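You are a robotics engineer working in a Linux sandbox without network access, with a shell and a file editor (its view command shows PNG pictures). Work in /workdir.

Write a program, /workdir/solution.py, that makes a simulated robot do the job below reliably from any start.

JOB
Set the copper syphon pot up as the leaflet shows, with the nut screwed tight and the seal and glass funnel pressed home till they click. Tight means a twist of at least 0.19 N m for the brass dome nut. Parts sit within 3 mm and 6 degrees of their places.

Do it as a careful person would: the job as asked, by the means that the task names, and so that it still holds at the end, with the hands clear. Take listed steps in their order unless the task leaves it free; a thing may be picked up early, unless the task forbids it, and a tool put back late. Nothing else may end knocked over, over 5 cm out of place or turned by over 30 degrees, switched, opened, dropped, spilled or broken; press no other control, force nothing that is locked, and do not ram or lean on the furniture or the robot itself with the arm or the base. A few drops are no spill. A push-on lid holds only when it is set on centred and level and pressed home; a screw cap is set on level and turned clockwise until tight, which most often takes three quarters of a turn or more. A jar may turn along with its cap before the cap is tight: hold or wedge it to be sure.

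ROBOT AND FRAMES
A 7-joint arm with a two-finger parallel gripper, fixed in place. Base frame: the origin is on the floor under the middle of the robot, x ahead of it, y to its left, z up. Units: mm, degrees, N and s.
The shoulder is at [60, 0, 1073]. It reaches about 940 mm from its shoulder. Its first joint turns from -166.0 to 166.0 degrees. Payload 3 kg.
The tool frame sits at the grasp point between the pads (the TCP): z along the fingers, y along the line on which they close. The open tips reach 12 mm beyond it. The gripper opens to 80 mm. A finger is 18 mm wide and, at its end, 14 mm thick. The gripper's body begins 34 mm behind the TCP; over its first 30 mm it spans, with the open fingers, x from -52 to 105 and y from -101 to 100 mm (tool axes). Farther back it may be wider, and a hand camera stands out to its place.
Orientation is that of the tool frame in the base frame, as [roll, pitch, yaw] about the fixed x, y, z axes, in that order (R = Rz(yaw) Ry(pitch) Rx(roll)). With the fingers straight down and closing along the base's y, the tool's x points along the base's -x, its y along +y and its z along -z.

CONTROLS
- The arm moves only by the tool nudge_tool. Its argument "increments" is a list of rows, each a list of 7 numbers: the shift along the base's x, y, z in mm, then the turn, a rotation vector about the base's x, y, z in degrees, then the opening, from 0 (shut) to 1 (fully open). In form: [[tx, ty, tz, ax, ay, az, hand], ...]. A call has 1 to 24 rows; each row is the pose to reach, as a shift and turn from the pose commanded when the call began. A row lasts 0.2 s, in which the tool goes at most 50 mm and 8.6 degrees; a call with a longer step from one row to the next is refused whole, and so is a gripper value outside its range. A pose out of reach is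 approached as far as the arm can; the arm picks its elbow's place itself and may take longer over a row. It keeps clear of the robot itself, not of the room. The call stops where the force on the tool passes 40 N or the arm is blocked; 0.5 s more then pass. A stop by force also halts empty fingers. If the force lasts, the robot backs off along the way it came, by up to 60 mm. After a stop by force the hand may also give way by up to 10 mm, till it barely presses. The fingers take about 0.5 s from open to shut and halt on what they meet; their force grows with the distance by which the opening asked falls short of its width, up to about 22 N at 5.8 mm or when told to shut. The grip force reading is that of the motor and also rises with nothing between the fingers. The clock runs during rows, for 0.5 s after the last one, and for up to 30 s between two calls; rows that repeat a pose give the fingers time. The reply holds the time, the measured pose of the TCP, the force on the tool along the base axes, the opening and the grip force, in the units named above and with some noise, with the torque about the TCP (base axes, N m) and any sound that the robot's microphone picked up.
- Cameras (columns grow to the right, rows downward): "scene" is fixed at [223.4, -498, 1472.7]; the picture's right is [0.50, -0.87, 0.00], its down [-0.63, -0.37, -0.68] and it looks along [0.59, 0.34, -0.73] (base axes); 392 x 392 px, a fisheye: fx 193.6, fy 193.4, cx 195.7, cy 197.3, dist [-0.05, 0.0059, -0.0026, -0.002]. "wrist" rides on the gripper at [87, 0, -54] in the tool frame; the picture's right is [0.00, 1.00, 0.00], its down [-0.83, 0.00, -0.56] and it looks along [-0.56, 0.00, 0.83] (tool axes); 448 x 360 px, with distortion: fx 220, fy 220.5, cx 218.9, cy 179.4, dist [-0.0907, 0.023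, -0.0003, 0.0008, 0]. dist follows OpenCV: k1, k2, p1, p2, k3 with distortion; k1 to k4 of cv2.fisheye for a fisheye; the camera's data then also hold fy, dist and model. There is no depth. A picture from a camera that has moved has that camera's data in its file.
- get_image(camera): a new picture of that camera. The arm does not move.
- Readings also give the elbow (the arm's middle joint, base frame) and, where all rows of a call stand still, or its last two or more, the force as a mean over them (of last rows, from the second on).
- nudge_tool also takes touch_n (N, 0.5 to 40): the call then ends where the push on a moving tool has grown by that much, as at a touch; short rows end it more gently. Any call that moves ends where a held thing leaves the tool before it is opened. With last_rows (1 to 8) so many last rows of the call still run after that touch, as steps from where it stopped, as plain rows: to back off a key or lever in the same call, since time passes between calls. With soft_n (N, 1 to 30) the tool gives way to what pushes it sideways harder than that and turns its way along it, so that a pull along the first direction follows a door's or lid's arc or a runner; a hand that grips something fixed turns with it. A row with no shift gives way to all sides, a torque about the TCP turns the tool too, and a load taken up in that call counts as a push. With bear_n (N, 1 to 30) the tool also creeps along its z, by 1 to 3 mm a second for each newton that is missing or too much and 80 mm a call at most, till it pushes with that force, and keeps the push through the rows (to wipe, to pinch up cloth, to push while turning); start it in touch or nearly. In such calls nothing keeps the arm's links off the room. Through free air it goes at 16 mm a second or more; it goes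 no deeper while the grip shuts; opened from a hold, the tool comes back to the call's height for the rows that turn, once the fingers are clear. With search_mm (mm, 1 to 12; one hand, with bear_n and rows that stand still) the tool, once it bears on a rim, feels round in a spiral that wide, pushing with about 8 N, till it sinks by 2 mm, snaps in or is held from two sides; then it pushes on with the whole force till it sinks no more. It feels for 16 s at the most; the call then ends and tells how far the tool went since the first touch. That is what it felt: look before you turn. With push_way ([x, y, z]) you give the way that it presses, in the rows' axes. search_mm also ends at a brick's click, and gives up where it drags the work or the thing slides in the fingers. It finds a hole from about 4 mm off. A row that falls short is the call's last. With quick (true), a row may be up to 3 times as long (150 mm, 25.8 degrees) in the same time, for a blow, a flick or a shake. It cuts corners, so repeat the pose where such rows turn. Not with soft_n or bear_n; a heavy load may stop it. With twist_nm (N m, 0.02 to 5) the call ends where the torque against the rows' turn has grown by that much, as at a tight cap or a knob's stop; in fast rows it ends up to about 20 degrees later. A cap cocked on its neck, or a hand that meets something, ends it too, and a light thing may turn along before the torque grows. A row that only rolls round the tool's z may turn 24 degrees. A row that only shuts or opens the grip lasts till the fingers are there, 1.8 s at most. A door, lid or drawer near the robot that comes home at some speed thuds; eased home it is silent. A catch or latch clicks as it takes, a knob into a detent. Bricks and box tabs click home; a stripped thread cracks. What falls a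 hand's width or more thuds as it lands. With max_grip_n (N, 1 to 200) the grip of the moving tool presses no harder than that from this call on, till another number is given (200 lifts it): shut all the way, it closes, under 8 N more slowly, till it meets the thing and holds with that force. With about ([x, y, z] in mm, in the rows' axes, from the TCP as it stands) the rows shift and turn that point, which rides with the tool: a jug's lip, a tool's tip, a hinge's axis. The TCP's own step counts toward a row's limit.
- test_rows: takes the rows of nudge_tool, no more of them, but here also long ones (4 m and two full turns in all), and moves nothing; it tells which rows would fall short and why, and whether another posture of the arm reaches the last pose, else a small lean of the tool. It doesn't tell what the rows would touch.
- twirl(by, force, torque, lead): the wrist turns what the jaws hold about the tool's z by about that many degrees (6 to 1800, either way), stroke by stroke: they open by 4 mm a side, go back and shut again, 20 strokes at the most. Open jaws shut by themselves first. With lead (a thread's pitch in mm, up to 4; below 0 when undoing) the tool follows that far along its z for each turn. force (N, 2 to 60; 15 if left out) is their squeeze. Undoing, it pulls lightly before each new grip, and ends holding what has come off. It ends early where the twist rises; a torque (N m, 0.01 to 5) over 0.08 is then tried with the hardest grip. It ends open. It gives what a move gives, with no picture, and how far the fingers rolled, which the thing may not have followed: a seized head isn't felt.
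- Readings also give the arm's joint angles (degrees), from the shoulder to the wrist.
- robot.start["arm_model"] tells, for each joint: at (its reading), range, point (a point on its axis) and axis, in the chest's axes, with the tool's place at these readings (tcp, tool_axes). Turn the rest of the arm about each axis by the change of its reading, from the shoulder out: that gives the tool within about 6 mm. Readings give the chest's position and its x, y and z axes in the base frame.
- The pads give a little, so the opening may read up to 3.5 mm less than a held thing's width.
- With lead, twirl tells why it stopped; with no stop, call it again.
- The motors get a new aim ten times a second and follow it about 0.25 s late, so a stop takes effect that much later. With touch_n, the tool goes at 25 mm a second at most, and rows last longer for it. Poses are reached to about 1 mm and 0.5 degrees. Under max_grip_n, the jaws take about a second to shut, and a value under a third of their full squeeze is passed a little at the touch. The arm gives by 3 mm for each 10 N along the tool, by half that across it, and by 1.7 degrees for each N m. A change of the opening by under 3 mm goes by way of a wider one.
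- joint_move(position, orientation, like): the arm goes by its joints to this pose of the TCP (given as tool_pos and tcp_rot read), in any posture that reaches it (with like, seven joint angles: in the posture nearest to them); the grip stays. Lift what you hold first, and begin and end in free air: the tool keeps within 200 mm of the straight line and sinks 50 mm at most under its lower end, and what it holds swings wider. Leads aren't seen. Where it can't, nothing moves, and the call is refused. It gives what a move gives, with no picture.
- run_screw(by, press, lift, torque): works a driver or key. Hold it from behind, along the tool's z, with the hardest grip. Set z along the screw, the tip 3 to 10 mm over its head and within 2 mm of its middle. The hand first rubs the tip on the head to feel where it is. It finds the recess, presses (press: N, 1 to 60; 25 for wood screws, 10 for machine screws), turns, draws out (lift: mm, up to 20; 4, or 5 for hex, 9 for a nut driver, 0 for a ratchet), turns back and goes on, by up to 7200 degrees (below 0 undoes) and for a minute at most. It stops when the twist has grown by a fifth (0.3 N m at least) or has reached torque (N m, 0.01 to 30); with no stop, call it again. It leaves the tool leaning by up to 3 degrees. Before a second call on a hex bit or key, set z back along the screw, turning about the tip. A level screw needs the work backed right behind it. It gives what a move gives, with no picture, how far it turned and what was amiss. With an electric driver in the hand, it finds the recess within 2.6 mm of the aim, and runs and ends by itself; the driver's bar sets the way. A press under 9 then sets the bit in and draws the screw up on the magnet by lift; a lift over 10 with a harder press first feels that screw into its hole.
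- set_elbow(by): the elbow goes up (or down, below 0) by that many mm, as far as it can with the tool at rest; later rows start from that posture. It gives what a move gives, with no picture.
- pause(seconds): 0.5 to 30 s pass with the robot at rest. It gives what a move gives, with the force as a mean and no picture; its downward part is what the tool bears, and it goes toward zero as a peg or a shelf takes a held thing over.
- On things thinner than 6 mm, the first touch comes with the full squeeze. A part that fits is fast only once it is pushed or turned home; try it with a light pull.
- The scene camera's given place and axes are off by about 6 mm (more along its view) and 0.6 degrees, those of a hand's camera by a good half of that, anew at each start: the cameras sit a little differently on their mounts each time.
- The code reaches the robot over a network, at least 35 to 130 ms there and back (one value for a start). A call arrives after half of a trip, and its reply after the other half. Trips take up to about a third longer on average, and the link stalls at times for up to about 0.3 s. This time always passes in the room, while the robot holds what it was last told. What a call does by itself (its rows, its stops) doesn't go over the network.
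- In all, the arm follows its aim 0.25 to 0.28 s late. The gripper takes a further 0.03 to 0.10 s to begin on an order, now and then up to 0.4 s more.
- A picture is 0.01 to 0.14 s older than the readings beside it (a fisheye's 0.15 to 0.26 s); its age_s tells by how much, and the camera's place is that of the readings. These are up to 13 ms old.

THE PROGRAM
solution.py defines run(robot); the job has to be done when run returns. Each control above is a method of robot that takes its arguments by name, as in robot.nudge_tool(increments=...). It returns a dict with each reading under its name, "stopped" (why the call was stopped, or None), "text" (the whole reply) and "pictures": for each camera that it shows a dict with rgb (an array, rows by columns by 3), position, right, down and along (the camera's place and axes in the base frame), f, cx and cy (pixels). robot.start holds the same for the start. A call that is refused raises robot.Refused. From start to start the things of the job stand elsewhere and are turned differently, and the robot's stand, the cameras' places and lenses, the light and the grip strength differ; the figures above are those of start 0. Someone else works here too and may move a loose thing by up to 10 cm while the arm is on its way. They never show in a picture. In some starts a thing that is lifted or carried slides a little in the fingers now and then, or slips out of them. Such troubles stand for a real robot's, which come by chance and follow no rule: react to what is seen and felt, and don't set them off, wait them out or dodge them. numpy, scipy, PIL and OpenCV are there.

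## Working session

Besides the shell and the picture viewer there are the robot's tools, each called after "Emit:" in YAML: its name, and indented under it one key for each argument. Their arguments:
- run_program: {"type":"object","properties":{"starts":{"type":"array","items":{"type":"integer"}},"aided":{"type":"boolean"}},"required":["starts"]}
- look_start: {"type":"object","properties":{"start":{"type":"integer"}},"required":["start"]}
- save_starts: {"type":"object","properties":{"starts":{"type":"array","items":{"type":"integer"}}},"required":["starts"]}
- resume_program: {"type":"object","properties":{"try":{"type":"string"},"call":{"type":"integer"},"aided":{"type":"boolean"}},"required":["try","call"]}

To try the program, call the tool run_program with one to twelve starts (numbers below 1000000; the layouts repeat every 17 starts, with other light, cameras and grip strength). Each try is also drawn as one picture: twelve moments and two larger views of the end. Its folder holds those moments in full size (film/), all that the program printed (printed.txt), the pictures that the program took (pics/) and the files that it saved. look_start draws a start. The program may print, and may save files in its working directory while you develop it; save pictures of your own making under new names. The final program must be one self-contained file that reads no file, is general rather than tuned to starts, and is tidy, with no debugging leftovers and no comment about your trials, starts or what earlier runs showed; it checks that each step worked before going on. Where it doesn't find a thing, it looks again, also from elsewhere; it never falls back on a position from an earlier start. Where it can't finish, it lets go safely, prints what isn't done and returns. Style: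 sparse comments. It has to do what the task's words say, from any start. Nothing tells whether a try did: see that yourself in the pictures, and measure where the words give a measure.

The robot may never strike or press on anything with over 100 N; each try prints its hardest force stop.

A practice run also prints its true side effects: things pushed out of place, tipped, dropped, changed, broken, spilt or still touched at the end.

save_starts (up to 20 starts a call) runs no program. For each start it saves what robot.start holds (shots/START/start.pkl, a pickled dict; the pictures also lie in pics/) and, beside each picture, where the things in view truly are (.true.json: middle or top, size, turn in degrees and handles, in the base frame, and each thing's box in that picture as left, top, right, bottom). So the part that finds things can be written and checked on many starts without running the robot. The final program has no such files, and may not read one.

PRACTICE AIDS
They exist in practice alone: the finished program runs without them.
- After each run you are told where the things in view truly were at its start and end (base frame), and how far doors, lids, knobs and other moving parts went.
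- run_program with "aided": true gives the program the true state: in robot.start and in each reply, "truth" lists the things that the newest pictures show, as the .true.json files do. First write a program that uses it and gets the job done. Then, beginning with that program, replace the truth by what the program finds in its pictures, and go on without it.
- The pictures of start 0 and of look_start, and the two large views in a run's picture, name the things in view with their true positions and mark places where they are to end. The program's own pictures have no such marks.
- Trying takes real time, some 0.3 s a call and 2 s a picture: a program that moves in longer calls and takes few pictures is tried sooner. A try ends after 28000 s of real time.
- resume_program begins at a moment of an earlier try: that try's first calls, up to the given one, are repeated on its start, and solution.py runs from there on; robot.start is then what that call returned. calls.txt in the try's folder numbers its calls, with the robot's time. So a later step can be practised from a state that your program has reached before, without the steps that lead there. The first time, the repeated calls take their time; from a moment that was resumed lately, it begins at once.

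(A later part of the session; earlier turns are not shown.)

Emit:
run_program:
  starts: [0,1,2,3,4,5,6,7,8,9,10,11]
  aided: true

```text
start 0: the program ran to its end; ended at 28 s after 21 calls; force stops 0; side effects: none; picture: runs/020_start0/film.png
truly, at the start (base frame, mm): copper spirit burner middle [637.0, 396.0, 769.0], turned -35.0 degrees; white wick holder middle [415.0, 712.0, 775.0], turned -25.0 degrees; steel snuffer middle [492.0, 338.0, 761.0], turned -68.0 degrees; steel windscreen middle [672.0, 263.0, 777.0], turned -36.0 degrees; copper fork arm middle [318.0, 610.0, 754.0], turned -32.0 degrees; collared glass globe middle [491.0, 700.0, 818.0], turned -25.0 degrees; white cloth filter middle [347.0, 750.0, 803.0], turned -25.0 degrees; copper syphon lid middle [757.0, 378.0, 764.0], turned -56.0 degrees; round handled stirrer middle [470.0, 763.0, 823.0], turned -25.0 degrees; brass dome nut middle [420.0, 578.0, 761.0], turned -54.0 degrees; red rubber seal middle [451.0, 400.0, 760.0], turned -37.0 degrees; small glass funnel middle [415.0, 771.0, 877.0], turned -25.0 degrees; walnut syphon stand middle [535.0, 493.0, 854.0], turned -45.0 degrees; beech drying board middle [442.0, 736.0, 810.0], turned -25.0 degrees
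truly, at the end (base frame, mm): copper spirit burner middle [637.0, 396.0, 769.0], turned -35.0 degrees; steel snuffer middle [492.0, 338.0, 761.0], turned -68.0 degrees; steel windscreen middle [672.0, 263.0, 777.0], turned -36.0 degrees; copper fork arm middle [318.0, 610.0, 754.0], turned -32.0 degrees; collared glass globe middle [491.0, 700.0, 818.0], turned -25.0 degrees; white cloth filter middle [347.0, 750.0, 803.0], turned -25.0 degrees; copper syphon lid middle [757.0, 378.0, 764.0], turned -56.0 degrees; round handled stirrer middle [470.0, 763.0, 823.0], turned -25.0 degrees; brass dome nut middle [420.0, 578.0, 761.0], turned -54.0 degrees; red rubber seal middle [451.0, 400.0, 760.0], turned -37.0 degrees; small glass funnel middle [415.0, 771.0, 877.0], turned -25.0 degrees; walnut syphon stand middle [535.0, 493.0, 854.0], turned -45.0 degrees; flask cup middle [679.0, 834.0, 982.0], turned -45.0 degrees; beech drying board middle [442.0, 736.0, 810.0], turned -25.0 degrees
[2] at [399.5, 398.0, 1200.5] F [-0.4, 0.2, -0.1] M [0.0, -0.03, -0.02] w 80.1 q [62, -7, -12, 108, -1, 80, 6] 
[4] at [301.6, 393.5, 1098.5] F [0.5, 0.2, -0.9] M [0.04, 0.02, 0.01] w 80.1 q [65, -7, -7, 120, 2, 81, 12] 
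[6] at [329.6, 516.2, 1099.4] F [0.5, 0.0, -0.3] M [0.0, -0.02, 0.01] w 80.1 q [64, 8, -5, 104, 10, 74, 56] 
[8] at [399.1, 601.9, 1122.9] F [-0.2, -0.4, 0.4] M [-0.03, 0.03, 0.02] w 80.1 q [71, 26, -14, 76, 7, 79, 97] 
[10] at [469.8, 469.9, 1128.7] F [1.2, 0.2, 0.4] M [-0.03, -0.01, 0.01] w 80.1 q [71, 8, -18, 102, -18, 65, 80] 
[12] at [500.6, 300.6, 1099.7] F [-0.2, -0.2, -0.6] M [-0.01, -0.01, 0.0] w 80.1 q [56, 10, -22, 100, 0, 91, -11] 
[14] at [521.3, 318.8, 1099.0] F [-0.9, 0.0, 1.0] M [0.01, 0.0, -0.03] w 80.1 q [53, -2, -21, 118, 9, 59, -62] 
[16] at [600.1, 390.1, 1120.0] F [0.4, 0.1, 0.3] M [0.03, 0.0, 0.0] w 80.1 q [54, 21, -23, 84, 8, 76, -109] 
[18] at [478.8, 500.9, 1121.1] F [0.9, 0.2, 0.0] M [0.02, 0.03, -0.01] w 80.1 q [65, 12, -13, 100, -10, 60, -128] 
[20] at [480.3, 469.6, 1120.5] F [0.4, 0.2, 0.4] M [0.0, 0.03, 0.02] w 80.1 q [55, 13, -8, 94, 2, 73, -188]

start 1: the program ran to its end; ended at 29 s after 21 calls; force stops 0; side effects: none; picture: runs/020_start1/film.png
truly, at the start (base frame, mm): copper spirit burner middle [621.0, 378.0, 769.0], turned -47.0 degrees; white wick holder middle [367.0, 701.0, 775.0], turned -27.0 degrees; steel snuffer middle [462.0, 386.0, 761.0], turned -58.0 degrees; steel windscreen middle [676.0, 260.0, 777.0], turned -27.0 degrees; copper fork arm middle [306.0, 567.0, 754.0], turned -56.0 degrees; collared glass globe middle [443.0, 687.0, 818.0], turned -27.0 degrees; white cloth filter middle [300.0, 741.0, 803.0], turned -27.0 degrees; copper syphon lid middle [688.0, 444.0, 764.0], turned -44.0 degrees; round handled stirrer middle [423.0, 750.0, 823.0], turned -27.0 degrees; brass dome nut middle [424.0, 418.0, 761.0], turned -27.0 degrees; red rubber seal middle [505.0, 346.0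, 760.0], turned -7.0 degrees; small glass funnel middle [368.0, 761.0, 877.0], turned -27.0 degrees
truly, at the end (base frame, mm): copper spirit burner middle [621.0, 378.0, 769.0], turned -47.0 degrees; white wick holder middle [367.0, 701.0, 775.0], turned -27.0 degrees; steel snuffer middle [462.0, 386.0, 761.0], turned -58.0 degrees; steel windscreen middle [676.0, 260.0, 777.0], turned -27.0 degrees; copper fork arm middle [306.0, 567.0, 754.0], turned -56.0 degrees; collared glass globe middle [443.0, 687.0, 818.0], turned -27.0 degrees; white cloth filter middle [300.0, 741.0, 803.0], turned -27.0 degrees; copper syphon lid middle [688.0, 444.0, 764.0], turned -44.0 degrees; round handled stirrer middle [423.0, 750.0, 823.0], turned -27.0 degrees; brass dome nut middle [424.0, 418.0, 761.0], turned -27.0 degrees; red rubber seal middle [505.0, 346.0, 760.0], turned -7.0 degrees; small glass funnel middle [368.0, 761.0, 877.0], turned -27.0 degrees; walnut syphon stand middle [535.0, 493.0, 854.0], turned -45.0 degrees; flask cup middle [679.0, 834.0, 982.0], turned -45.0 degrees; beech drying board middle [395.0, 725.0, 810.0], turned -27.0 degrees
[2] at [399.6, 400.1, 1201.1] F [1.1, -0.4, -0.4] M [0.0, 0.02, 0.04] w 80.0 q [42, -7, 7, 107, 1, 80, 4] 
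[4] at [300.3, 391.5, 1098.3] F [0.2, -0.4, 0.1] M [-0.01, 0.0, 0.02] w 80.0 q [45, -8, 11, 121, 5, 81, 10] 
[6] at [329.7, 519.6, 1101.5] F [-0.1, 1.1, 0.4] M [0.0, -0.01, 0.01] w 80.0 q [47, 9, 14, 103, 7, 74, 58] 
[8] at [400.3, 600.0, 1119.6] F [-0.7, -0.3, 0.5] M [0.03, -0.02, -0.03] w 80.0 q [56, 25, 5, 76, -2, 78, 102] 
[10] at [470.7, 469.6, 1129.6] F [-1.0, 0.0, 0.3] M [0.01, -0.02, -0.02] w 80.0 q [52, 8, 2, 102, -21, 66, 82] 
[12] at [499.6, 300.0, 1100.4] F [0.0, -0.5, -0.3] M [-0.03, 0.01, -0.02] w 80.0 q [38, 9, -3, 101, -3, 90, -9] 
[14] at [519.6, 320.4, 1100.0] F [-0.4, -0.2, 0.1] M [0.04, 0.01, 0.02] w 80.0 q [36, -2, -3, 118, 10, 60, -62] 
[16] at [600.2, 389.7, 1120.0] F [-0.2, 0.4, 0.3] M [-0.02, 0.02, 0.0] w 80.0 q [35, 20, 1, 84, 0, 76, -105] 
[18] at [479.9, 500.3, 1120.4] F [1.1, -0.3, 0.7] M [0.01, 0.04, 0.01] w 80.0 q [47, 11, 6, 100, -15, 60, -125] 
[20] at [480.4, 470.5, 1119.9] F [0.5, 0.8, -0.3] M [0.01, -0.03, 0.02] w 80.0 q [38, 13, 11, 94, -3, 73, -185]

start 2: the program ran to its end; ended at 28 s after 21 calls; force stops 0; side effects: none; picture: runs/020_start2/film.png
truly, at the start (base frame, mm): copper spirit burner middle [621.0, 385.0, 769.0], turned -47.0 degrees; white wick holder middle [360.0, 691.0, 775.0], turned -28.0 degrees; steel snuffer middle [508.0, 354.0, 761.0], turned -40.0 degrees; steel windscreen middle [648.0, 289.0, 777.0], turned -8.0 degrees; copper fork arm middle [334.0, 552.0, 754.0], turned -34.0 degrees; collared glass globe middle [436.0, 676.0, 818.0], turned -28.0 degrees; white cloth filter middle [294.0, 733.0, 803.0], turned -28.0 degrees; copper syphon lid middle [692.0, 439.0, 764.0], turned -54.0 degrees; round handled stirrer middle [418.0, 740.0, 823.0], turned -28.0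 degrees; brass dome nut middle [407.0, 473.0, 761.0], turned -68.0 degrees; red rubber seal middle [567.0, 338.0, 760.0], turned -50.0 degrees; small glass funnel middle [363.0, 751.0, 877.0], turned -28.0 degrees; walnut syphon stand middle [535.0, 493.0, 854.0], turned -45.0 degrees
truly, at the end (base frame, mm): copper spirit burner middle [621.0, 385.0, 769.0], turned -47.0 degrees; white wick holder middle [360.0, 691.0, 775.0], turned -28.0 degrees; steel snuffer middle [508.0, 354.0, 761.0], turned -40.0 degrees; steel windscreen middle [648.0, 289.0, 777.0], turned -8.0 degrees; copper fork arm middle [334.0, 552.0, 754.0], turned -34.0 degrees; collared glass globe middle [436.0, 676.0, 818.0], turned -28.0 degrees; white cloth filter middle [294.0, 733.0, 803.0], turned -28.0 degrees; copper syphon lid middle [692.0, 439.0, 764.0], turned -54.0 degrees; round handled stirrer middle [418.0, 740.0, 823.0], turned -28.0 degrees; brass dome nut middle [407.0, 473.0, 761.0], turned -68.0 degrees; red rubber seal middle [567.0, 338.0, 760.0], turned -50.0 degrees; small glass funnel middle [363.0, 751.0, 877.0], turned -28.0 degrees; walnut syphon stand middle [535.0, 493.0, 854.0], turned -45.0 degrees; flask cup middle [679.0, 834.0, 982.0], turned -45.0 degrees; beech drying board middle [389.0, 715.0, 810.0], turned -28.0 degrees
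[2] at [399.7, 400.3, 1200.6] F [-0.1, 0.4, 0.1] M [-0.01, 0.0, 0.01] w 80.0 q [52, -7, -2, 107, 0, 80, 5] 
[4] at [299.1, 390.3, 1100.4] F [0.3, 1.5, -0.8] M [0.02, 0.02, 0.02] w 80.0 q [54, -8, 3, 121, 4, 82, 11] 
[6] at [330.3, 519.7, 1099.1] F [0.0, 0.2, -0.5] M [0.03, 0.03, 0.02] w 80.0 q [55, 8, 5, 103, 8, 74, 58] 
[8] at [400.6, 600.0, 1120.8] F [-1.1, 0.8, 0.1] M [0.03, 0.04, 0.01] w 80.0 q [62, 25, -2, 76, 1, 79, 100] 
[10] at [469.0, 470.6, 1130.0] F [0.8, 0.8, -0.9] M [0.01, 0.03, 0.0] w 80.0 q [60, 8, -6, 102, -20, 65, 81] 
[12] at [500.6, 299.7, 1099.0] F [-0.4, 0.4, 0.0] M [0.0, 0.07, 0.02] w 80.0 q [45, 9, -10, 101, -2, 90, -10] 
[14] at [520.2, 319.7, 1101.0] F [0.5, -0.7, -0.1] M [0.0, -0.01, 0.01] w 80.0 q [43, -2, -10, 118, 10, 59, -62] 
[16] at [599.4, 390.1, 1119.7] F [0.3, -0.2, -0.2] M [-0.02, 0.0, -0.02] w 80.0 q [44, 20, -10, 84, 4, 76, -106] 
[18] at [480.1, 501.1, 1120.3] F [0.2, -0.5, -0.8] M [-0.01, -0.01, -0.02] w 80.0 q [53, 11, -1, 100, -13, 59, -127] 
[20] at [480.2, 469.0, 1119.2] F [0.6, 0.4, 0.7] M [0.03, 0.02, -0.02] w 80.0 q [44, 13, 4, 94, -1, 73, -186]

start 3: the program ran to its end; ended at 30 s after 21 calls; force stops 0; side effects: none; picture: runs/020_start3/film.png
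truly, at the start (base frame, mm): copper spirit burner middle [643.0, 399.0, 769.0], turned -59.0 degrees; steel snuffer middle [453.0, 361.0, 761.0], turned -23.0 degrees; steel windscreen middle [628.0, 264.0, 777.0], turned -45.0 degrees; copper fork arm middle [362.0, 567.0, 754.0], turned -34.0 degrees; collared glass globe middle [435.0, 694.0, 818.0], turned -32.0 degrees; copper syphon lid middle [765.0, 347.0, 764.0], turned -41.0 degrees; round handled stirrer middle [422.0, 759.0, 823.0], turned -32.0 degrees; brass dome nut middle [453.0, 429.0, 761.0], turned -74.0 degrees; red rubber seal middle [516.0, 313.0, 760.0], turned -29.0 degrees; small glass funnel middle [368.0, 774.0, 877.0], turned -32.0 degrees
truly, at the end (base frame, mm): copper spirit burner middle [643.0, 399.0, 769.0], turned -59.0 degrees; white wick holder middle [361.0, 715.0, 775.0], turned -32.0 degrees; steel snuffer middle [453.0, 361.0, 761.0], turned -23.0 degrees; steel windscreen middle [628.0, 264.0, 777.0], turned -45.0 degrees; copper fork arm middle [362.0, 567.0, 754.0], turned -34.0 degrees; collared glass globe middle [435.0, 694.0, 818.0], turned -32.0 degrees; white cloth filter middle [298.0, 761.0, 803.0], turned -32.0 degrees; copper syphon lid middle [765.0, 347.0, 764.0], turned -41.0 degrees; round handled stirrer middle [422.0, 759.0, 823.0], turned -32.0 degrees; brass dome nut middle [453.0, 429.0, 761.0], turned -74.0 degrees; red rubber seal middle [516.0, 313.0, 760.0], turned -29.0 degrees; small glass funnel middle [368.0, 774.0, 877.0], turned -32.0 degrees; walnut syphon stand middle [535.0, 493.0, 854.0], turned -45.0 degrees; flask cup middle [678.0, 835.0, 982.0], turned -45.0 degrees
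[2] at [398.7, 400.6, 1200.7] F [0.0, -0.1, -0.7] M [0.03, 0.0, 0.01] w 80.0 q [22, -8, 26, 107, 3, 80, 2] 
[4] at [299.6, 389.8, 1100.2] F [1.1, 0.7, -0.2] M [0.0, 0.03, -0.01] w 80.0 q [25, -9, 30, 121, 7, 82, 8] 
[6] at [330.7, 520.1, 1100.2] F [0.2, -0.6, 0.1] M [-0.01, 0.01, 0.03] w 80.0 q [29, 10, 33, 103, 4, 74, 61] 
[8] at [399.4, 600.0, 1119.5] F [0.8, -0.4, 0.3] M [0.02, 0.03, 0.02] w 80.0 q [42, 27, 25, 76, -12, 80, 107] 
[10] at [470.5, 469.7, 1130.0] F [0.0, -0.3, -0.1] M [-0.01, 0.04, 0.05] w 80.0 q [34, 8, 22, 102, -25, 66, 84] 
[12] at [500.0, 299.9, 1099.9] F [-0.1, 0.0, -0.3] M [-0.04, -0.03, 0.02] w 80.0 q [20, 9, 17, 100, -5, 91, -7] 
[14] at [519.8, 319.9, 1100.5] F [0.2, -0.1, 0.9] M [0.0, -0.02, -0.01] w 80.0 q [17, -2, 15, 118, 11, 59, -63] 
[16] at [600.2, 390.3, 1120.3] F [-0.1, -0.2, -0.4] M [0.01, 0.02, -0.01] w 80.0 q [21, 21, 19, 84, -7, 76, -100] 
[18] at [479.6, 500.3, 1119.8] F [0.5, 0.4, 0.0] M [0.01, 0.0, 0.0] w 80.0 q [28, 13, 28, 99, -20, 61, -123] 
[20] at [479.8, 470.0, 1119.9] F [0.4, -0.3, 0.4] M [-0.02, -0.02, 0.0] w 80.0 q [19, 15, 33, 94, -8, 73, -182]

start 4: the program ran to its end; ended at 28 s after 21 calls; force stops 0; side effects: none; picture: runs/020_start4/film.png
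truly, at the start (base frame, mm): copper spirit burner middle [623.0, 389.0, 769.0], turned -45.0 degrees; steel snuffer middle [423.0, 458.0, 761.0], turned -57.0 degrees; steel windscreen middle [632.0, 269.0, 777.0], turned -53.0 degrees; copper fork arm middle [338.0, 560.0, 754.0], turned -49.0 degrees; collared glass globe middle [475.0, 696.0, 818.0], turned -15.0 degrees; white cloth filter middle [324.0, 720.0, 803.0], turned -15.0 degrees; copper syphon lid middle [766.0, 356.0, 764.0], turned -55.0 degrees; brass dome nut middle [454.0, 404.0, 761.0], turned -42.0 degrees; red rubber seal middle [516.0, 356.0, 760.0], turned -29.0 degrees; small glass funnel middle [387.0, 753.0, 877.0], turned -15.0 degrees
truly, at the end (base frame, mm): copper spirit burner middle [623.0, 389.0, 769.0], turned -45.0 degrees; white wick holder middle [398.0, 694.0, 775.0], turned -15.0 degrees; steel snuffer middle [423.0, 458.0, 761.0], turned -57.0 degrees; steel windscreen middle [632.0, 269.0, 777.0], turned -53.0 degrees; copper fork arm middle [338.0, 560.0, 754.0], turned -49.0 degrees; collared glass globe middle [475.0, 696.0, 818.0], turned -15.0 degrees; white cloth filter middle [324.0, 720.0, 803.0], turned -15.0 degrees; copper syphon lid middle [766.0, 356.0, 764.0], turned -55.0 degrees; round handled stirrer middle [443.0, 754.0, 823.0], turned -15.0 degrees; brass dome nut middle [454.0, 404.0, 761.0], turned -42.0 degrees; red rubber seal middle [516.0, 356.0, 760.0], turned -29.0 degrees; small glass funnel middle [387.0, 753.0, 877.0], turned -15.0 degrees; walnut syphon stand middle [535.0, 493.0, 854.0], turned -45.0 degrees; leaflet middle [790.0, 565.0, 883.0], turned -44.0 degrees; flask cup middle [679.0, 834.0, 982.0], turned -45.0 degrees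; beech drying board middle [420.0, 723.0, 810.0], turned -15.0 degrees
[2] at [398.2, 400.7, 1200.8] F [-0.5, 0.2, 0.9] M [-0.02, 0.0, 0.03] w 80.0 q [32, -7, 16, 107, 2, 80, 3] 
[4] at [301.2, 390.0, 1100.2] F [-0.5, 0.7, -0.3] M [-0.03, -0.02, -0.02] w 80.0 q [35, -8, 21, 121, 6, 82, 9] 
[6] at [330.7, 519.6, 1098.6] F [-0.4, -0.4, 0.0] M [0.0, 0.03, 0.03] w 80.0 q [38, 9, 23, 103, 5, 73, 59] 
[8] at [398.5, 599.9, 1121.1] F [-0.7, 0.3, -0.1] M [-0.04, 0.02, 0.01] w 80.0 q [47, 26, 18, 76, -7, 79, 104] 
[10] at [471.1, 469.2, 1129.8] F [-0.3, -0.9, 0.2] M [0.0, -0.01, 0.03] w 80.0 q [41, 8, 14, 102, -23, 66, 83] 
[12] at [499.0, 299.6, 1100.5] F [-1.3, -0.2, -0.8] M [0.03, 0.02, 0.01] w 80.0 q [28, 9, 9, 101, -4, 90, -8] 
[14] at [520.5, 320.5, 1099.7] F [1.3, -0.6, -0.3] M [-0.04, -0.01, -0.01] w 80.0 q [25, -2, 8, 118, 10, 59, -62] 
[16] at [600.5, 390.5, 1119.7] F [0.8, 0.8, 0.1] M [0.0, 0.03, -0.03] w 80.0 q [26, 20, 11, 84, -4, 76, -102] 
[18] at [479.0, 499.7, 1119.8] F [-0.7, 0.0, -0.4] M [0.03, 0.02, -0.02] w 80.0 q [34, 12, 20, 100, -17, 60, -124] 
[20] at [480.3, 469.1, 1120.2] F [-0.1, -0.1, 0.4] M [-0.03, 0.01, -0.02] w 80.0 q [30, 14, 21, 95, -5, 72, -184]

start 5: the program ran to its end; ended at 28 s after 21 calls; force stops 0; side effects: none; picture: runs/020_start5/film.png
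truly, at the start (base frame, mm): copper spirit burner middle [642.0, 405.0, 769.0], turned -43.0 degrees; steel snuffer middle [518.0, 357.0, 761.0], turned -22.0 degrees; steel windscreen middle [654.0, 280.0, 777.0], turned -60.0 degrees; copper fork arm middle [300.0, 578.0, 754.0], turned -67.0 degrees; collared glass globe middle [450.0, 703.0, 818.0], turned -24.0 degrees; white cloth filter middle [305.0, 749.0, 803.0], turned -24.0 degrees; copper syphon lid middle [780.0, 361.0, 764.0], turned -26.0 degrees; round handled stirrer middle [428.0, 765.0, 823.0], turned -24.0 degrees; brass dome nut middle [403.0, 438.0, 761.0], turned -62.0 degrees; red rubber seal middle [472.0, 397.0, 760.0], turned -57.0 degrees; small glass funnel middle [372.0, 772.0, 877.0], turned -24.0 degrees; walnut syphon stand middle [535.0, 493.0, 854.0], turned -45.0 degrees
truly, at the end (base frame, mm): copper spirit burner middle [642.0, 405.0, 769.0], turned -43.0 degrees; white wick holder middle [374.0, 712.0, 775.0], turned -24.0 degrees; steel snuffer middle [518.0, 357.0, 761.0], turned -22.0 degrees; steel windscreen middle [654.0, 280.0, 777.0], turned -60.0 degrees; copper fork arm middle [300.0, 578.0, 754.0], turned -67.0 degrees; collared glass globe middle [450.0, 703.0, 818.0], turned -24.0 degrees; white cloth filter middle [305.0, 749.0, 803.0], turned -24.0 degrees; copper syphon lid middle [780.0, 361.0, 764.0], turned -26.0 degrees; round handled stirrer middle [428.0, 765.0, 823.0], turned -24.0 degrees; brass dome nut middle [403.0, 438.0, 761.0], turned -62.0 degrees; red rubber seal middle [472.0, 397.0, 760.0], turned -57.0 degrees; small glass funnel middle [372.0, 772.0, 877.0], turned -24.0 degrees; walnut syphon stand middle [535.0, 493.0, 854.0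], turned -45.0 degrees; flask cup middle [678.0, 835.0, 982.0], turned -45.0 degrees
[2] at [397.4, 399.3, 1200.0] F [-0.4, 0.4, 0.2] M [-0.02, -0.01, 0.01] w 79.9 q [39, -7, 10, 108, 1, 80, 4] 
[4] at [300.9, 391.7, 1099.5] F [-0.8, 0.1, 0.3] M [-0.01, -0.02, 0.02] w 79.9 q [42, -8, 15, 120, 5, 82, 10] 
[6] at [330.3, 519.1, 1101.5] F [-0.2, -0.1, -0.5] M [0.03, 0.02, -0.02] w 79.9 q [44, 8, 17, 103, 6, 74, 59] 
[8] at [399.9, 601.5, 1119.6] F [-0.7, 0.2, -0.3] M [0.01, -0.01, 0.0] w 79.9 q [52, 26, 12, 76, -5, 79, 103] 
[10] at [469.2, 468.1, 1130.0] F [0.8, 0.0, 0.0] M [-0.03, 0.03, 0.0] w 79.9 q [46, 8, 8, 102, -22, 66, 82] 
[12] at [500.7, 299.7, 1099.5] F [0.5, 0.5, -0.2] M [0.0, -0.02, 0.0] w 79.9 q [33, 9, 3, 100, -4, 90, -9] 
[14] at [519.4, 320.0, 1102.0] F [0.8, 0.7, 0.1] M [-0.02, 0.0, 0.02] w 79.9 q [30, -2, 2, 118, 10, 59, -62] 
[16] at [601.2, 390.7, 1118.6] F [-0.5, -0.3, 0.1] M [0.02, 0.03, 0.04] w 79.9 q [34, 20, 2, 84, 0, 76, -104] 
[18] at [479.9, 501.4, 1121.0] F [0.4, -1.1, 0.1] M [-0.02, 0.03, -0.01] w 79.9 q [43, 11, 11, 100, -15, 60, -125] 
[20] at [479.0, 468.4, 1118.9] F [0.1, 0.3, -0.6] M [-0.03, 0.0, -0.02] w 79.9 q [34, 13, 16, 95, -4, 72, -185]

start 6: the program ran to its end; ended at 28 s after 21 calls; force stops 0; side effects: none; picture: runs/020_start6/film.png
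truly, at the start (base frame, mm): copper spirit burner middle [646.0, 405.0, 769.0], turned -23.0 degrees; white wick holder middle [343.0, 703.0, 775.0], turned -47.0 degrees; steel snuffer middle [477.0, 387.0, 761.0], turned -12.0 degrees; steel windscreen middle [734.0, 279.0, 777.0], turned -54.0 degrees; copper fork arm middle [340.0, 538.0, 754.0], turned -24.0 degrees; collared glass globe middle [409.0, 664.0, 818.0], turned -47.0 degrees; white cloth filter middle [294.0, 764.0, 803.0], turned -47.0 degrees; copper syphon lid middle [772.0, 365.0, 764.0], turned -42.0 degrees; round handled stirrer middle [413.0, 730.0, 823.0], turned -47.0 degrees; brass dome nut middle [423.0, 421.0, 761.0], turned -56.0 degrees; red rubber seal middle [578.0, 317.0, 760.0], turned -60.0 degrees; small glass funnel middle [365.0, 759.0, 877.0], turned -47.0 degrees
truly, at the end (base frame, mm): copper spirit burner middle [646.0, 405.0, 769.0], turned -23.0 degrees; white wick holder middle [343.0, 703.0, 775.0], turned -47.0 degrees; steel snuffer middle [477.0, 387.0, 761.0], turned -12.0 degrees; steel windscreen middle [734.0, 279.0, 777.0], turned -54.0 degrees; copper fork arm middle [340.0, 538.0, 754.0], turned -24.0 degrees; collared glass globe middle [409.0, 664.0, 818.0], turned -47.0 degrees; white cloth filter middle [294.0, 764.0, 803.0], turned -47.0 degrees; copper syphon lid middle [772.0, 365.0, 764.0], turned -42.0 degrees; round handled stirrer middle [413.0, 730.0, 823.0], turned -47.0 degrees; brass dome nut middle [423.0, 421.0, 761.0], turned -56.0 degrees; red rubber seal middle [578.0, 317.0, 760.0], turned -60.0 degrees; small glass funnel middle [365.0, 759.0, 877.0], turned -47.0 degrees; walnut syphon stand middle [535.0, 493.0, 854.0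], turned -45.0 degrees; leaflet middle [794.0, 566.0, 883.0], turned -46.0 degrees; flask cup middle [679.0, 834.0, 982.0], turned -45.0 degrees; beech drying board middle [377.0, 716.0, 810.0], turned -47.0 degrees
[2] at [400.3, 400.7, 1200.1] F [-0.4, 0.3, 0.3] M [0.0, 0.01, -0.02] w 79.9 q [28, -7, 20, 107, 2, 80, 3] 
[4] at [299.6, 390.6, 1099.9] F [0.2, 1.2, 0.2] M [0.01, 0.04, 0.03] w 79.9 q [32, -8, 24, 121, 6, 82, 8] 
[6] at [329.3, 519.3, 1097.8] F [0.1, -0.3, -0.4] M [-0.01, -0.01, 0.0] w 79.9 q [35, 9, 27, 103, 5, 74, 60] 
[8] at [399.8, 600.3, 1120.6] F [0.5, 0.0, 0.2] M [0.0, -0.01, 0.01] w 79.9 q [45, 26, 20, 76, -9, 79, 105] 
[10] at [470.4, 468.8, 1130.5] F [0.6, 0.9, -0.1] M [-0.02, 0.01, -0.04] w 79.9 q [38, 8, 16, 102, -23, 66, 83] 
[12] at [500.2, 301.0, 1099.8] F [0.3, 0.1, -0.9] M [-0.01, 0.02, -0.01] w 79.9 q [25, 9, 12, 100, -5, 91, -7] 
[14] at [520.1, 320.0, 1100.0] F [-1.4, 0.7, -0.2] M [0.0, 0.03, 0.0] w 79.9 q [22, -2, 10, 118, 10, 59, -63] 
[16] at [599.7, 391.0, 1120.6] F [-0.1, 0.3, -0.4] M [0.03, -0.02, 0.01] w 79.9 q [24, 20, 14, 84, -5, 76, -101] 
[18] at [479.3, 500.9, 1120.3] F [0.5, -0.1, -0.1] M [-0.02, 0.02, -0.04] w 79.9 q [32, 12, 23, 99, -18, 61, -124] 
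[20] at [480.3, 467.8, 1119.5] F [0.1, 0.4, 0.0] M [-0.01, -0.04, 0.04] w 79.9 q [23, 14, 28, 95, -7, 73, -183]

start 7: the program ran to its end; ended at 28 s after 21 calls; force stops 0; side effects: none; picture: runs/020_start7/film.png
truly, at the start (base frame, mm): copper spirit burner middle [646.0, 394.0, 769.0], turned -43.0 degrees; white wick holder middle [344.0, 713.0, 775.0], turned -38.0 degrees; steel snuffer middle [441.0, 369.0, 761.0], turned -9.0 degrees; steel windscreen middle [658.0, 264.0, 777.0], turned -52.0 degrees; copper fork arm middle [332.0, 563.0, 754.0], turned -42.0 degrees; collared glass globe middle [416.0, 685.0, 818.0], turned -38.0 degrees; white cloth filter middle [286.0, 766.0, 803.0], turned -38.0 degrees; copper syphon lid middle [782.0, 377.0, 764.0], turned -41.0 degrees; round handled stirrer middle [409.0, 751.0, 823.0], turned -38.0 degrees; brass dome nut middle [389.0, 468.0, 761.0], turned -17.0 degrees; red rubber seal middle [592.0, 340.0, 760.0], turned -49.0 degrees; small glass funnel middle [357.0, 772.0, 877.0], turned -38.0 degrees
truly, at the end (base frame, mm): copper spirit burner middle [646.0, 394.0, 769.0], turned -43.0 degrees; white wick holder middle [344.0, 713.0, 775.0], turned -38.0 degrees; steel snuffer middle [441.0, 369.0, 761.0], turned -9.0 degrees; steel windscreen middle [658.0, 264.0, 777.0], turned -52.0 degrees; copper fork arm middle [332.0, 563.0, 754.0], turned -42.0 degrees; collared glass globe middle [416.0, 685.0, 818.0], turned -38.0 degrees; white cloth filter middle [286.0, 766.0, 803.0], turned -38.0 degrees; copper syphon lid middle [782.0, 377.0, 764.0], turned -41.0 degrees; round handled stirrer middle [409.0, 751.0, 823.0], turned -38.0 degrees; brass dome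 nut middle [389.0, 468.0, 761.0], turned -17.0 degrees; red rubber seal middle [592.0, 340.0, 760.0], turned -49.0 degrees; small glass funnel middle [357.0, 772.0, 877.0], turned -38.0 degrees; walnut syphon stand middle [535.0, 493.0, 854.0], turned -45.0 degrees; flask cup middle [679.0, 834.0, 982.0], turned -45.0 degrees
[2] at [401.4, 398.7, 1200.3] F [0.1, 0.2, -0.3] M [0.0, -0.01, 0.01] w 80.0 q [69, -7, -18, 107, -2, 80, 6] 
[4] at [297.4, 391.8, 1100.0] F [-0.3, -1.1, -0.6] M [0.04, 0.02, -0.02] w 80.0 q [71, -8, -13, 121, 1, 82, 13] 
[6] at [332.3, 518.1, 1100.0] F [0.5, -0.6, 0.0] M [-0.02, 0.04, -0.01] w 80.0 q [70, 8, -11, 103, 11, 74, 56] 
[8] at [399.0, 600.1, 1121.5] F [-0.2, -0.3, -0.1] M [-0.02, -0.03, -0.02] w 80.0 q [76, 26, -20, 77, 8, 79, 96] 
[10] at [470.3, 470.5, 1126.6] F [0.2, -0.5, -0.6] M [0.01, -0.02, 0.03] w 80.0 q [76, 9, -24, 102, -17, 64, 79] 
[12] at [500.0, 299.5, 1103.5] F [-0.5, 0.3, -0.2] M [0.0, -0.01, -0.01] w 80.0 q [60, 9, -26, 100, 0, 91, -12] 
[14] at [520.3, 319.5, 1098.4] F [0.3, 0.3, 0.3] M [-0.02, -0.01, 0.0] w 80.0 q [58, -2, -26, 118, 9, 58, -61] 
[16] at [598.5, 391.0, 1120.0] F [0.2, 0.2, -0.2] M [0.02, -0.02, 0.0] w 80.0 q [58, 22, -27, 84, 10, 76, -110] 
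[18] at [482.4, 499.1, 1120.6] F [-0.4, -0.1, 0.1] M [0.0, 0.02, 0.0] w 80.0 q [69, 12, -18, 100, -9, 59, -129] 
[20] at [477.9, 470.7, 1118.8] F [1.1, -1.0, 0.1] M [0.02, 0.01, -0.01] w 80.0 q [63, 13, -16, 94, 4, 73, -189]

start 8: the program ran to its end; ended at 29 s after 21 calls; force stops 0; side effects: none; picture: runs/020_start8/film.png
truly, at the start (base frame, mm): copper spirit burner middle [636.0, 381.0, 769.0], turned -43.0 degrees; white wick holder middle [406.0, 698.0, 775.0], turned -36.0 degrees; steel snuffer middle [430.0, 434.0, 761.0], turned -40.0 degrees; steel windscreen middle [690.0, 311.0, 777.0], turned -24.0 degrees; copper fork arm middle [351.0, 620.0, 754.0], turned -36.0 degrees; collared glass globe middle [479.0, 672.0, 818.0], turned -36.0 degrees; white cloth filter middle [347.0, 749.0, 803.0], turned -36.0 degrees; copper syphon lid middle [747.0, 387.0, 764.0], turned -45.0 degrees; round handled stirrer middle [470.0, 738.0, 823.0], turned -36.0 degrees; brass dome nut middle [410.0, 545.0, 761.0], turned -50.0 degrees; red rubber seal middle [483.0, 375.0, 760.0], turned -40.0 degrees; small glass funnel middle [417.0, 757.0, 877.0], turned -36.0 degrees; walnut syphon stand middle [535.0, 493.0, 854.0], turned -45.0 degrees; beech drying board middle [438.0, 717.0, 810.0], turned -36.0 degrees
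truly, at the end (base frame, mm): copper spirit burner middle [636.0, 381.0, 769.0], turned -43.0 degrees; white wick holder middle [406.0, 698.0, 775.0], turned -36.0 degrees; steel snuffer middle [430.0, 434.0, 761.0], turned -40.0 degrees; steel windscreen middle [690.0, 311.0, 777.0], turned -24.0 degrees; copper fork arm middle [351.0, 620.0, 754.0], turned -36.0 degrees; collared glass globe middle [479.0, 672.0, 818.0], turned -36.0 degrees; white cloth filter middle [347.0, 749.0, 803.0], turned -36.0 degrees; copper syphon lid middle [747.0, 387.0, 764.0], turned -45.0 degrees; round handled stirrer middle [470.0, 738.0, 823.0], turned -36.0 degrees; brass dome nut middle [410.0, 545.0, 761.0], turned -50.0 degrees; red rubber seal middle [483.0, 375.0, 760.0], turned -40.0 degrees; small glass funnel middle [417.0, 757.0, 877.0], turned -36.0 degrees; walnut syphon stand middle [535.0, 493.0, 854.0], turned -45.0 degrees; flask cup middle [679.0, 834.0, 982.0], turned -45.0 degrees; beech drying board middle [438.0, 717.0, 810.0], turned -36.0 degrees
[2] at [399.0, 398.6, 1199.2] F [0.0, 0.4, -0.3] M [0.0, -0.03, 0.01] w 80.1 q [54, -7, -4, 108, -1, 79, 5] 
[4] at [300.8, 389.3, 1100.4] F [-0.2, -0.2, 0.2] M [-0.01, 0.0, -0.01] w 80.1 q [57, -8, 0, 121, 3, 82, 11] 
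[6] at [327.4, 520.8, 1100.1] F [-0.2, -0.2, 0.5] M [-0.02, 0.0, -0.01] w 80.1 q [58, 8, 3, 103, 9, 74, 58] 
[8] at [400.7, 600.5, 1120.3] F [-0.1, -0.2, 0.7] M [0.01, 0.06, 0.01] w 80.1 q [65, 25, -6, 76, 2, 78, 99] 
[10] at [470.0, 469.0, 1130.0] F [-0.1, -0.3, -1.0] M [0.01, -0.02, -0.03] w 80.1 q [63, 8, -9, 102, -20, 65, 81] 
[12] at [500.6, 300.1, 1099.9] F [0.4, -1.0, -0.3] M [-0.03, -0.05, 0.01] w 80.1 q [48, 9, -13, 101, -2, 90, -10] 
[14] at [519.7, 320.5, 1100.0] F [-0.1, -0.3, 0.6] M [-0.02, -0.05, -0.02] w 80.1 q [46, -2, -13, 118, 9, 59, -62] 
[16] at [600.2, 389.9, 1120.2] F [-0.3, 0.9, -0.5] M [-0.01, -0.01, -0.01] w 80.1 q [47, 21, -13, 84, 5, 76, -107] 
[18] at [480.4, 499.9, 1120.3] F [-0.2, -0.4, 0.9] M [0.01, 0.01, 0.0] w 80.1 q [56, 11, -4, 100, -12, 59, -128] 
[20] at [479.4, 470.1, 1119.4] F [0.3, 0.1, -1.0] M [-0.02, 0.0, -0.02] w 80.1 q [47, 13, 1, 95, 0, 72, -186]

start 9: the program ran to its end; ended at 28 s after 21 calls; force stops 0; side effects: none; picture: runs/020_start9/film.png
truly, at the start (base frame, mm): copper spirit burner middle [637.0, 380.0, 769.0], turned -49.0 degrees; white wick holder middle [407.0, 717.0, 775.0], turned -21.0 degrees; steel snuffer middle [484.0, 325.0, 761.0], turned -65.0 degrees; steel windscreen middle [697.0, 260.0, 777.0], turned -61.0 degrees; copper fork arm middle [339.0, 605.0, 754.0], turned -58.0 degrees; collared glass globe middle [484.0, 711.0, 818.0], turned -21.0 degrees; white cloth filter middle [336.0, 751.0, 803.0], turned -21.0 degrees; copper syphon lid middle [753.0, 369.0, 764.0], turned -43.0 degrees; round handled stirrer middle [458.0, 772.0, 823.0], turned -21.0 degrees; brass dome nut middle [473.0, 423.0, 761.0], turned -62.0 degrees; red rubber seal middle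 [583.0, 295.0, 760.0], turned -42.0 degrees; small glass funnel middle [402.0, 777.0, 877.0], turned -21.0 degrees; walnut syphon stand middle [535.0, 493.0, 854.0], turned -45.0 degrees
truly, at the end (base frame, mm): copper spirit burner middle [637.0, 380.0, 769.0], turned -49.0 degrees; white wick holder middle [407.0, 717.0, 775.0], turned -21.0 degrees; steel snuffer middle [484.0, 325.0, 761.0], turned -65.0 degrees; steel windscreen middle [697.0, 260.0, 777.0], turned -61.0 degrees; copper fork arm middle [339.0, 605.0, 754.0], turned -58.0 degrees; collared glass globe middle [484.0, 711.0, 818.0], turned -21.0 degrees; white cloth filter middle [336.0, 751.0, 803.0], turned -21.0 degrees; copper syphon lid middle [753.0, 369.0, 764.0], turned -43.0 degrees; round handled stirrer middle [458.0, 772.0, 823.0], turned -21.0 degrees; brass dome nut middle [473.0, 423.0, 761.0], turned -62.0 degrees; red rubber seal middle [583.0, 295.0, 760.0], turned -42.0 degrees; small glass funnel middle [402.0, 777.0, 877.0], turned -21.0 degrees; walnut syphon stand middle [535.0, 493.0, 854.0], turned -45.0 degrees; flask cup middle [679.0, 834.0, 982.0], turned -45.0 degrees
[2] at [400.2, 400.5, 1200.6] F [0.2, 0.7, 0.2] M [-0.01, 0.0, 0.01] w 79.9 q [50, -7, 0, 107, 0, 79, 5] 
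[4] at [300.2, 389.8, 1099.1] F [-0.2, -1.0, 0.7] M [0.02, 0.02, 0.0] w 79.9 q [53, -8, 4, 121, 4, 82, 11] 
[6] at [329.9, 519.8, 1100.3] F [0.2, 0.1, -0.6] M [0.01, 0.01, 0.01] w 79.9 q [54, 9, 7, 102, 8, 74, 58] 
[8] at [399.7, 600.6, 1120.0] F [0.0, -0.6, 0.1] M [0.0, 0.0, -0.02] w 79.9 q [62, 25, -2, 76, 1, 78, 100] 
[10] at [470.4, 469.6, 1130.1] F [-0.1, -0.4, -0.2] M [-0.02, 0.01, 0.01] w 79.9 q [59, 8, -5, 102, -20, 65, 81] 
[12] at [499.8, 300.2, 1100.7] F [-0.4, 0.2, 0.4] M [0.0, 0.03, 0.01] w 79.9 q [44, 9, -9, 101, -2, 90, -10] 
[14] at [519.7, 319.9, 1099.5] F [-0.3, -0.8, -0.1] M [-0.02, -0.01, 0.03] w 79.9 q [42, -2, -9, 118, 9, 59, -62] 
[16] at [600.1, 390.5, 1119.3] F [0.2, -0.6, -0.4] M [0.03, 0.0, 0.0] w 79.9 q [43, 20, -9, 84, 3, 76, -106] 
[18] at [480.0, 500.3, 1120.3] F [-0.5, 0.8, -0.6] M [-0.04, 0.01, -0.03] w 79.9 q [52, 11, 0, 100, -13, 59, -127] 
[20] at [480.6, 469.2, 1120.8] F [-0.3, 0.1, -0.3] M [0.01, -0.01, -0.02] w 79.9 q [44, 13, 5, 94, -1, 73, -186]

start 10: the program ran to its end; ended at 27 s after 21 calls; force stops 0; side effects: none; picture: runs/020_start10/film.png
truly, at the start (base frame, mm): copper spirit burner middle [644.0, 379.0, 769.0], turned -46.0 degrees; white wick holder middle [370.0, 691.0, 775.0], turned -64.0 degrees; steel snuffer middle [497.0, 349.0, 761.0], turned -12.0 degrees; steel windscreen middle [696.0, 248.0, 777.0], turned -19.0 degrees; copper fork arm middle [304.0, 547.0, 754.0], turned -64.0 degrees; collared glass globe middle [422.0, 634.0, 818.0], turned -64.0 degrees; white cloth filter middle [340.0, 763.0, 803.0], turned -64.0 degrees; copper syphon lid middle [778.0, 340.0, 764.0], turned -41.0 degrees; round handled stirrer middle [445.0, 697.0, 823.0], turned -64.0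 degrees; brass dome nut middle [434.0, 415.0, 761.0], turned -39.0 degrees; red rubber seal middle [547.0, 300.0, 760.0], turned -13.0 degrees; small glass funnel middle [406.0, 738.0, 877.0], turned -64.0 degrees
truly, at the end (base frame, mm): copper spirit burner middle [644.0, 379.0, 769.0], turned -46.0 degrees; white wick holder middle [370.0, 691.0, 775.0], turned -64.0 degrees; steel snuffer middle [497.0, 349.0, 761.0], turned -12.0 degrees; steel windscreen middle [696.0, 248.0, 777.0], turned -19.0 degrees; copper fork arm middle [304.0, 547.0, 754.0], turned -64.0 degrees; collared glass globe middle [422.0, 634.0, 818.0], turned -64.0 degrees; white cloth filter middle [340.0, 763.0, 803.0], turned -64.0 degrees; copper syphon lid middle [778.0, 340.0, 764.0], turned -41.0 degrees; round handled stirrer middle [445.0, 697.0, 823.0], turned -64.0 degrees; brass dome nut middle [434.0, 415.0, 761.0], turned -39.0 degrees; red rubber seal middle [547.0, 300.0, 760.0], turned -13.0 degrees; small glass funnel middle [406.0, 738.0, 877.0], turned -64.0 degrees; walnut syphon stand middle [535.0, 493.0, 854.0], turned -45.0 degrees; beech drying board middle [406.0, 694.0, 810.0], turned -64.0 degrees; flask cup middle [679.0, 834.0, 982.0], turned -45.0 degrees
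[2] at [400.4, 400.4, 1200.6] F [-0.3, -0.1, 0.1] M [-0.01, 0.03, -0.01] w 79.7 q [64, -7, -13, 107, -2, 80, 6] 
[4] at [299.7, 389.4, 1100.0] F [-0.3, 0.3, 1.2] M [0.0, 0.0, 0.01] w 79.7 q [66, -8, -8, 121, 2, 82, 12] 
[6] at [330.5, 520.8, 1097.1] F [0.0, -1.0, -1.5] M [-0.01, 0.0, 0.05] w 79.7 q [66, 9, -6, 103, 10, 74, 56] 
[8] at [399.9, 599.6, 1121.1] F [-0.3, -0.8, 1.2] M [-0.01, 0.0, -0.04] w 79.7 q [72, 26, -16, 77, 7, 79, 97] 
[10] at [471.3, 470.0, 1130.0] F [-0.1, -1.0, -0.1] M [0.0, 0.02, -0.03] w 79.7 q [72, 8, -19, 102, -18, 65, 80] 
[12] at [498.9, 300.3, 1100.1] F [-0.7, -0.9, 0.2] M [0.03, -0.04, 0.03] w 79.7 q [56, 9, -22, 101, 0, 90, -11] 
[14] at [520.4, 319.4, 1099.3] F [0.0, -0.7, 0.6] M [0.04, 0.01, 0.01] w 79.7 q [54, -2, -22, 118, 9, 59, -62] 
[16] at [599.2, 389.8, 1120.5] F [-0.1, 1.2, 0.6] M [0.01, -0.01, -0.02] w 79.7 q [55, 21, -23, 84, 8, 76, -109] 
[18] at [481.2, 500.1, 1118.7] F [0.4, 0.0, 0.6] M [0.01, 0.03, 0.0] w 79.7 q [65, 12, -14, 100, -9, 59, -129] 
[20] at [479.0, 470.1, 1120.7] F [0.0, 0.4, 1.1] M [0.01, 0.04, -0.02] w 79.7 q [59, 13, -12, 95, 3, 73, -188]

start 11: the program ran to its end; ended at 29 s after 21 calls; force stops 0; side effects: none; picture: runs/020_start11/film.png
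truly, at the start (base frame, mm): copper spirit burner middle [622.0, 384.0, 769.0], turned -39.0 degrees; white wick holder middle [364.0, 687.0, 775.0], turned -26.0 degrees; steel snuffer middle [499.0, 363.0, 761.0], turned -68.0 degrees; steel windscreen middle [677.0, 272.0, 777.0], turned -12.0 degrees; copper fork arm middle [343.0, 530.0, 754.0], turned -43.0 degrees; collared glass globe middle [440.0, 674.0, 818.0], turned -26.0 degrees; white cloth filter middle [296.0, 726.0, 803.0], turned -26.0 degrees; copper syphon lid middle [742.0, 390.0, 764.0], turned -52.0 degrees; round handled stirrer middle [419.0, 738.0, 823.0], turned -26.0 degrees; brass dome nut middle [444.0, 395.0, 761.0], turned -41.0 degrees; red rubber seal middle [590.0, 307.0, 760.0], turned -30.0 degrees; small glass funnel middle [364.0, 747.0, 877.0], turned -26.0 degrees; walnut syphon stand middle [535.0, 493.0, 854.0], turned -45.0 degrees
truly, at the end (base frame, mm): copper spirit burner middle [622.0, 384.0, 769.0], turned -39.0 degrees; white wick holder middle [364.0, 687.0, 775.0], turned -26.0 degrees; steel snuffer middle [499.0, 363.0, 761.0], turned -68.0 degrees; steel windscreen middle [677.0, 272.0, 777.0], turned -12.0 degrees; copper fork arm middle [343.0, 530.0, 754.0], turned -43.0 degrees; collared glass globe middle [440.0, 674.0, 818.0], turned -26.0 degrees; white cloth filter middle [296.0, 726.0, 803.0], turned -26.0 degrees; copper syphon lid middle [742.0, 390.0, 764.0], turned -52.0 degrees; round handled stirrer middle [419.0, 738.0, 823.0], turned -26.0 degrees; brass dome nut middle [444.0, 395.0, 761.0], turned -41.0 degrees; red rubber seal middle [590.0, 307.0, 760.0], turned -30.0 degrees; small glass funnel middle [364.0, 747.0, 877.0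], turned -26.0 degrees; walnut syphon stand middle [535.0, 493.0, 854.0], turned -45.0 degrees; flask cup middle [678.0, 835.0, 982.0], turned -45.0 degrees; beech drying board middle [391.0, 711.0, 810.0], turned -26.0 degrees
[2] at [399.7, 400.6, 1199.5] F [0.2, 0.1, 0.0] M [-0.04, 0.01, -0.02] w 80.1 q [63, -7, -12, 107, -1, 79, 6] 
[4] at [299.3, 390.9, 1099.3] F [0.3, -0.4, 0.6] M [0.0, 0.02, 0.03] w 80.1 q [65, -8, -7, 121, 2, 81, 12] 
[6] at [331.0, 519.0, 1101.4] F [-0.6, -0.6, -0.3] M [-0.01, -0.01, 0.02] w 80.1 q [64, 8, -5, 103, 10, 74, 56] 
[8] at [399.3, 600.0, 1120.4] F [0.1, -0.3, 0.2] M [-0.01, -0.02, -0.02] w 80.1 q [71, 26, -14, 77, 6, 78, 97] 
[10] at [471.9, 468.9, 1129.5] F [-0.3, 0.0, 0.3] M [0.02, 0.01, 0.04] w 80.1 q [70, 8, -17, 102, -18, 65, 80] 
[12] at [499.3, 300.6, 1099.9] F [0.6, -0.3, 1.1] M [-0.01, 0.03, -0.01] w 80.1 q [55, 9, -21, 101, 0, 90, -11] 
[14] at [519.4, 319.8, 1099.4] F [0.2, 0.2, -0.5] M [0.04, -0.02, -0.02] w 80.1 q [53, -2, -20, 118, 8, 59, -61] 
[16] at [599.9, 391.4, 1120.9] F [-0.4, 0.5, 0.8] M [0.0, -0.02, -0.01] w 80.1 q [52, 21, -20, 84, 8, 77, -109] 
[18] at [480.1, 499.9, 1120.1] F [0.5, 0.8, -0.4] M [0.01, 0.0, 0.0] w 80.1 q [63, 11, -11, 100, -10, 59, -128] 
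[20] at [479.4, 469.2, 1120.1] F [-0.2, -0.2, 0.0] M [-0.02, -0.02, -0.03] w 80.1 q [57, 13, -10, 94, 2, 73, -188]
```

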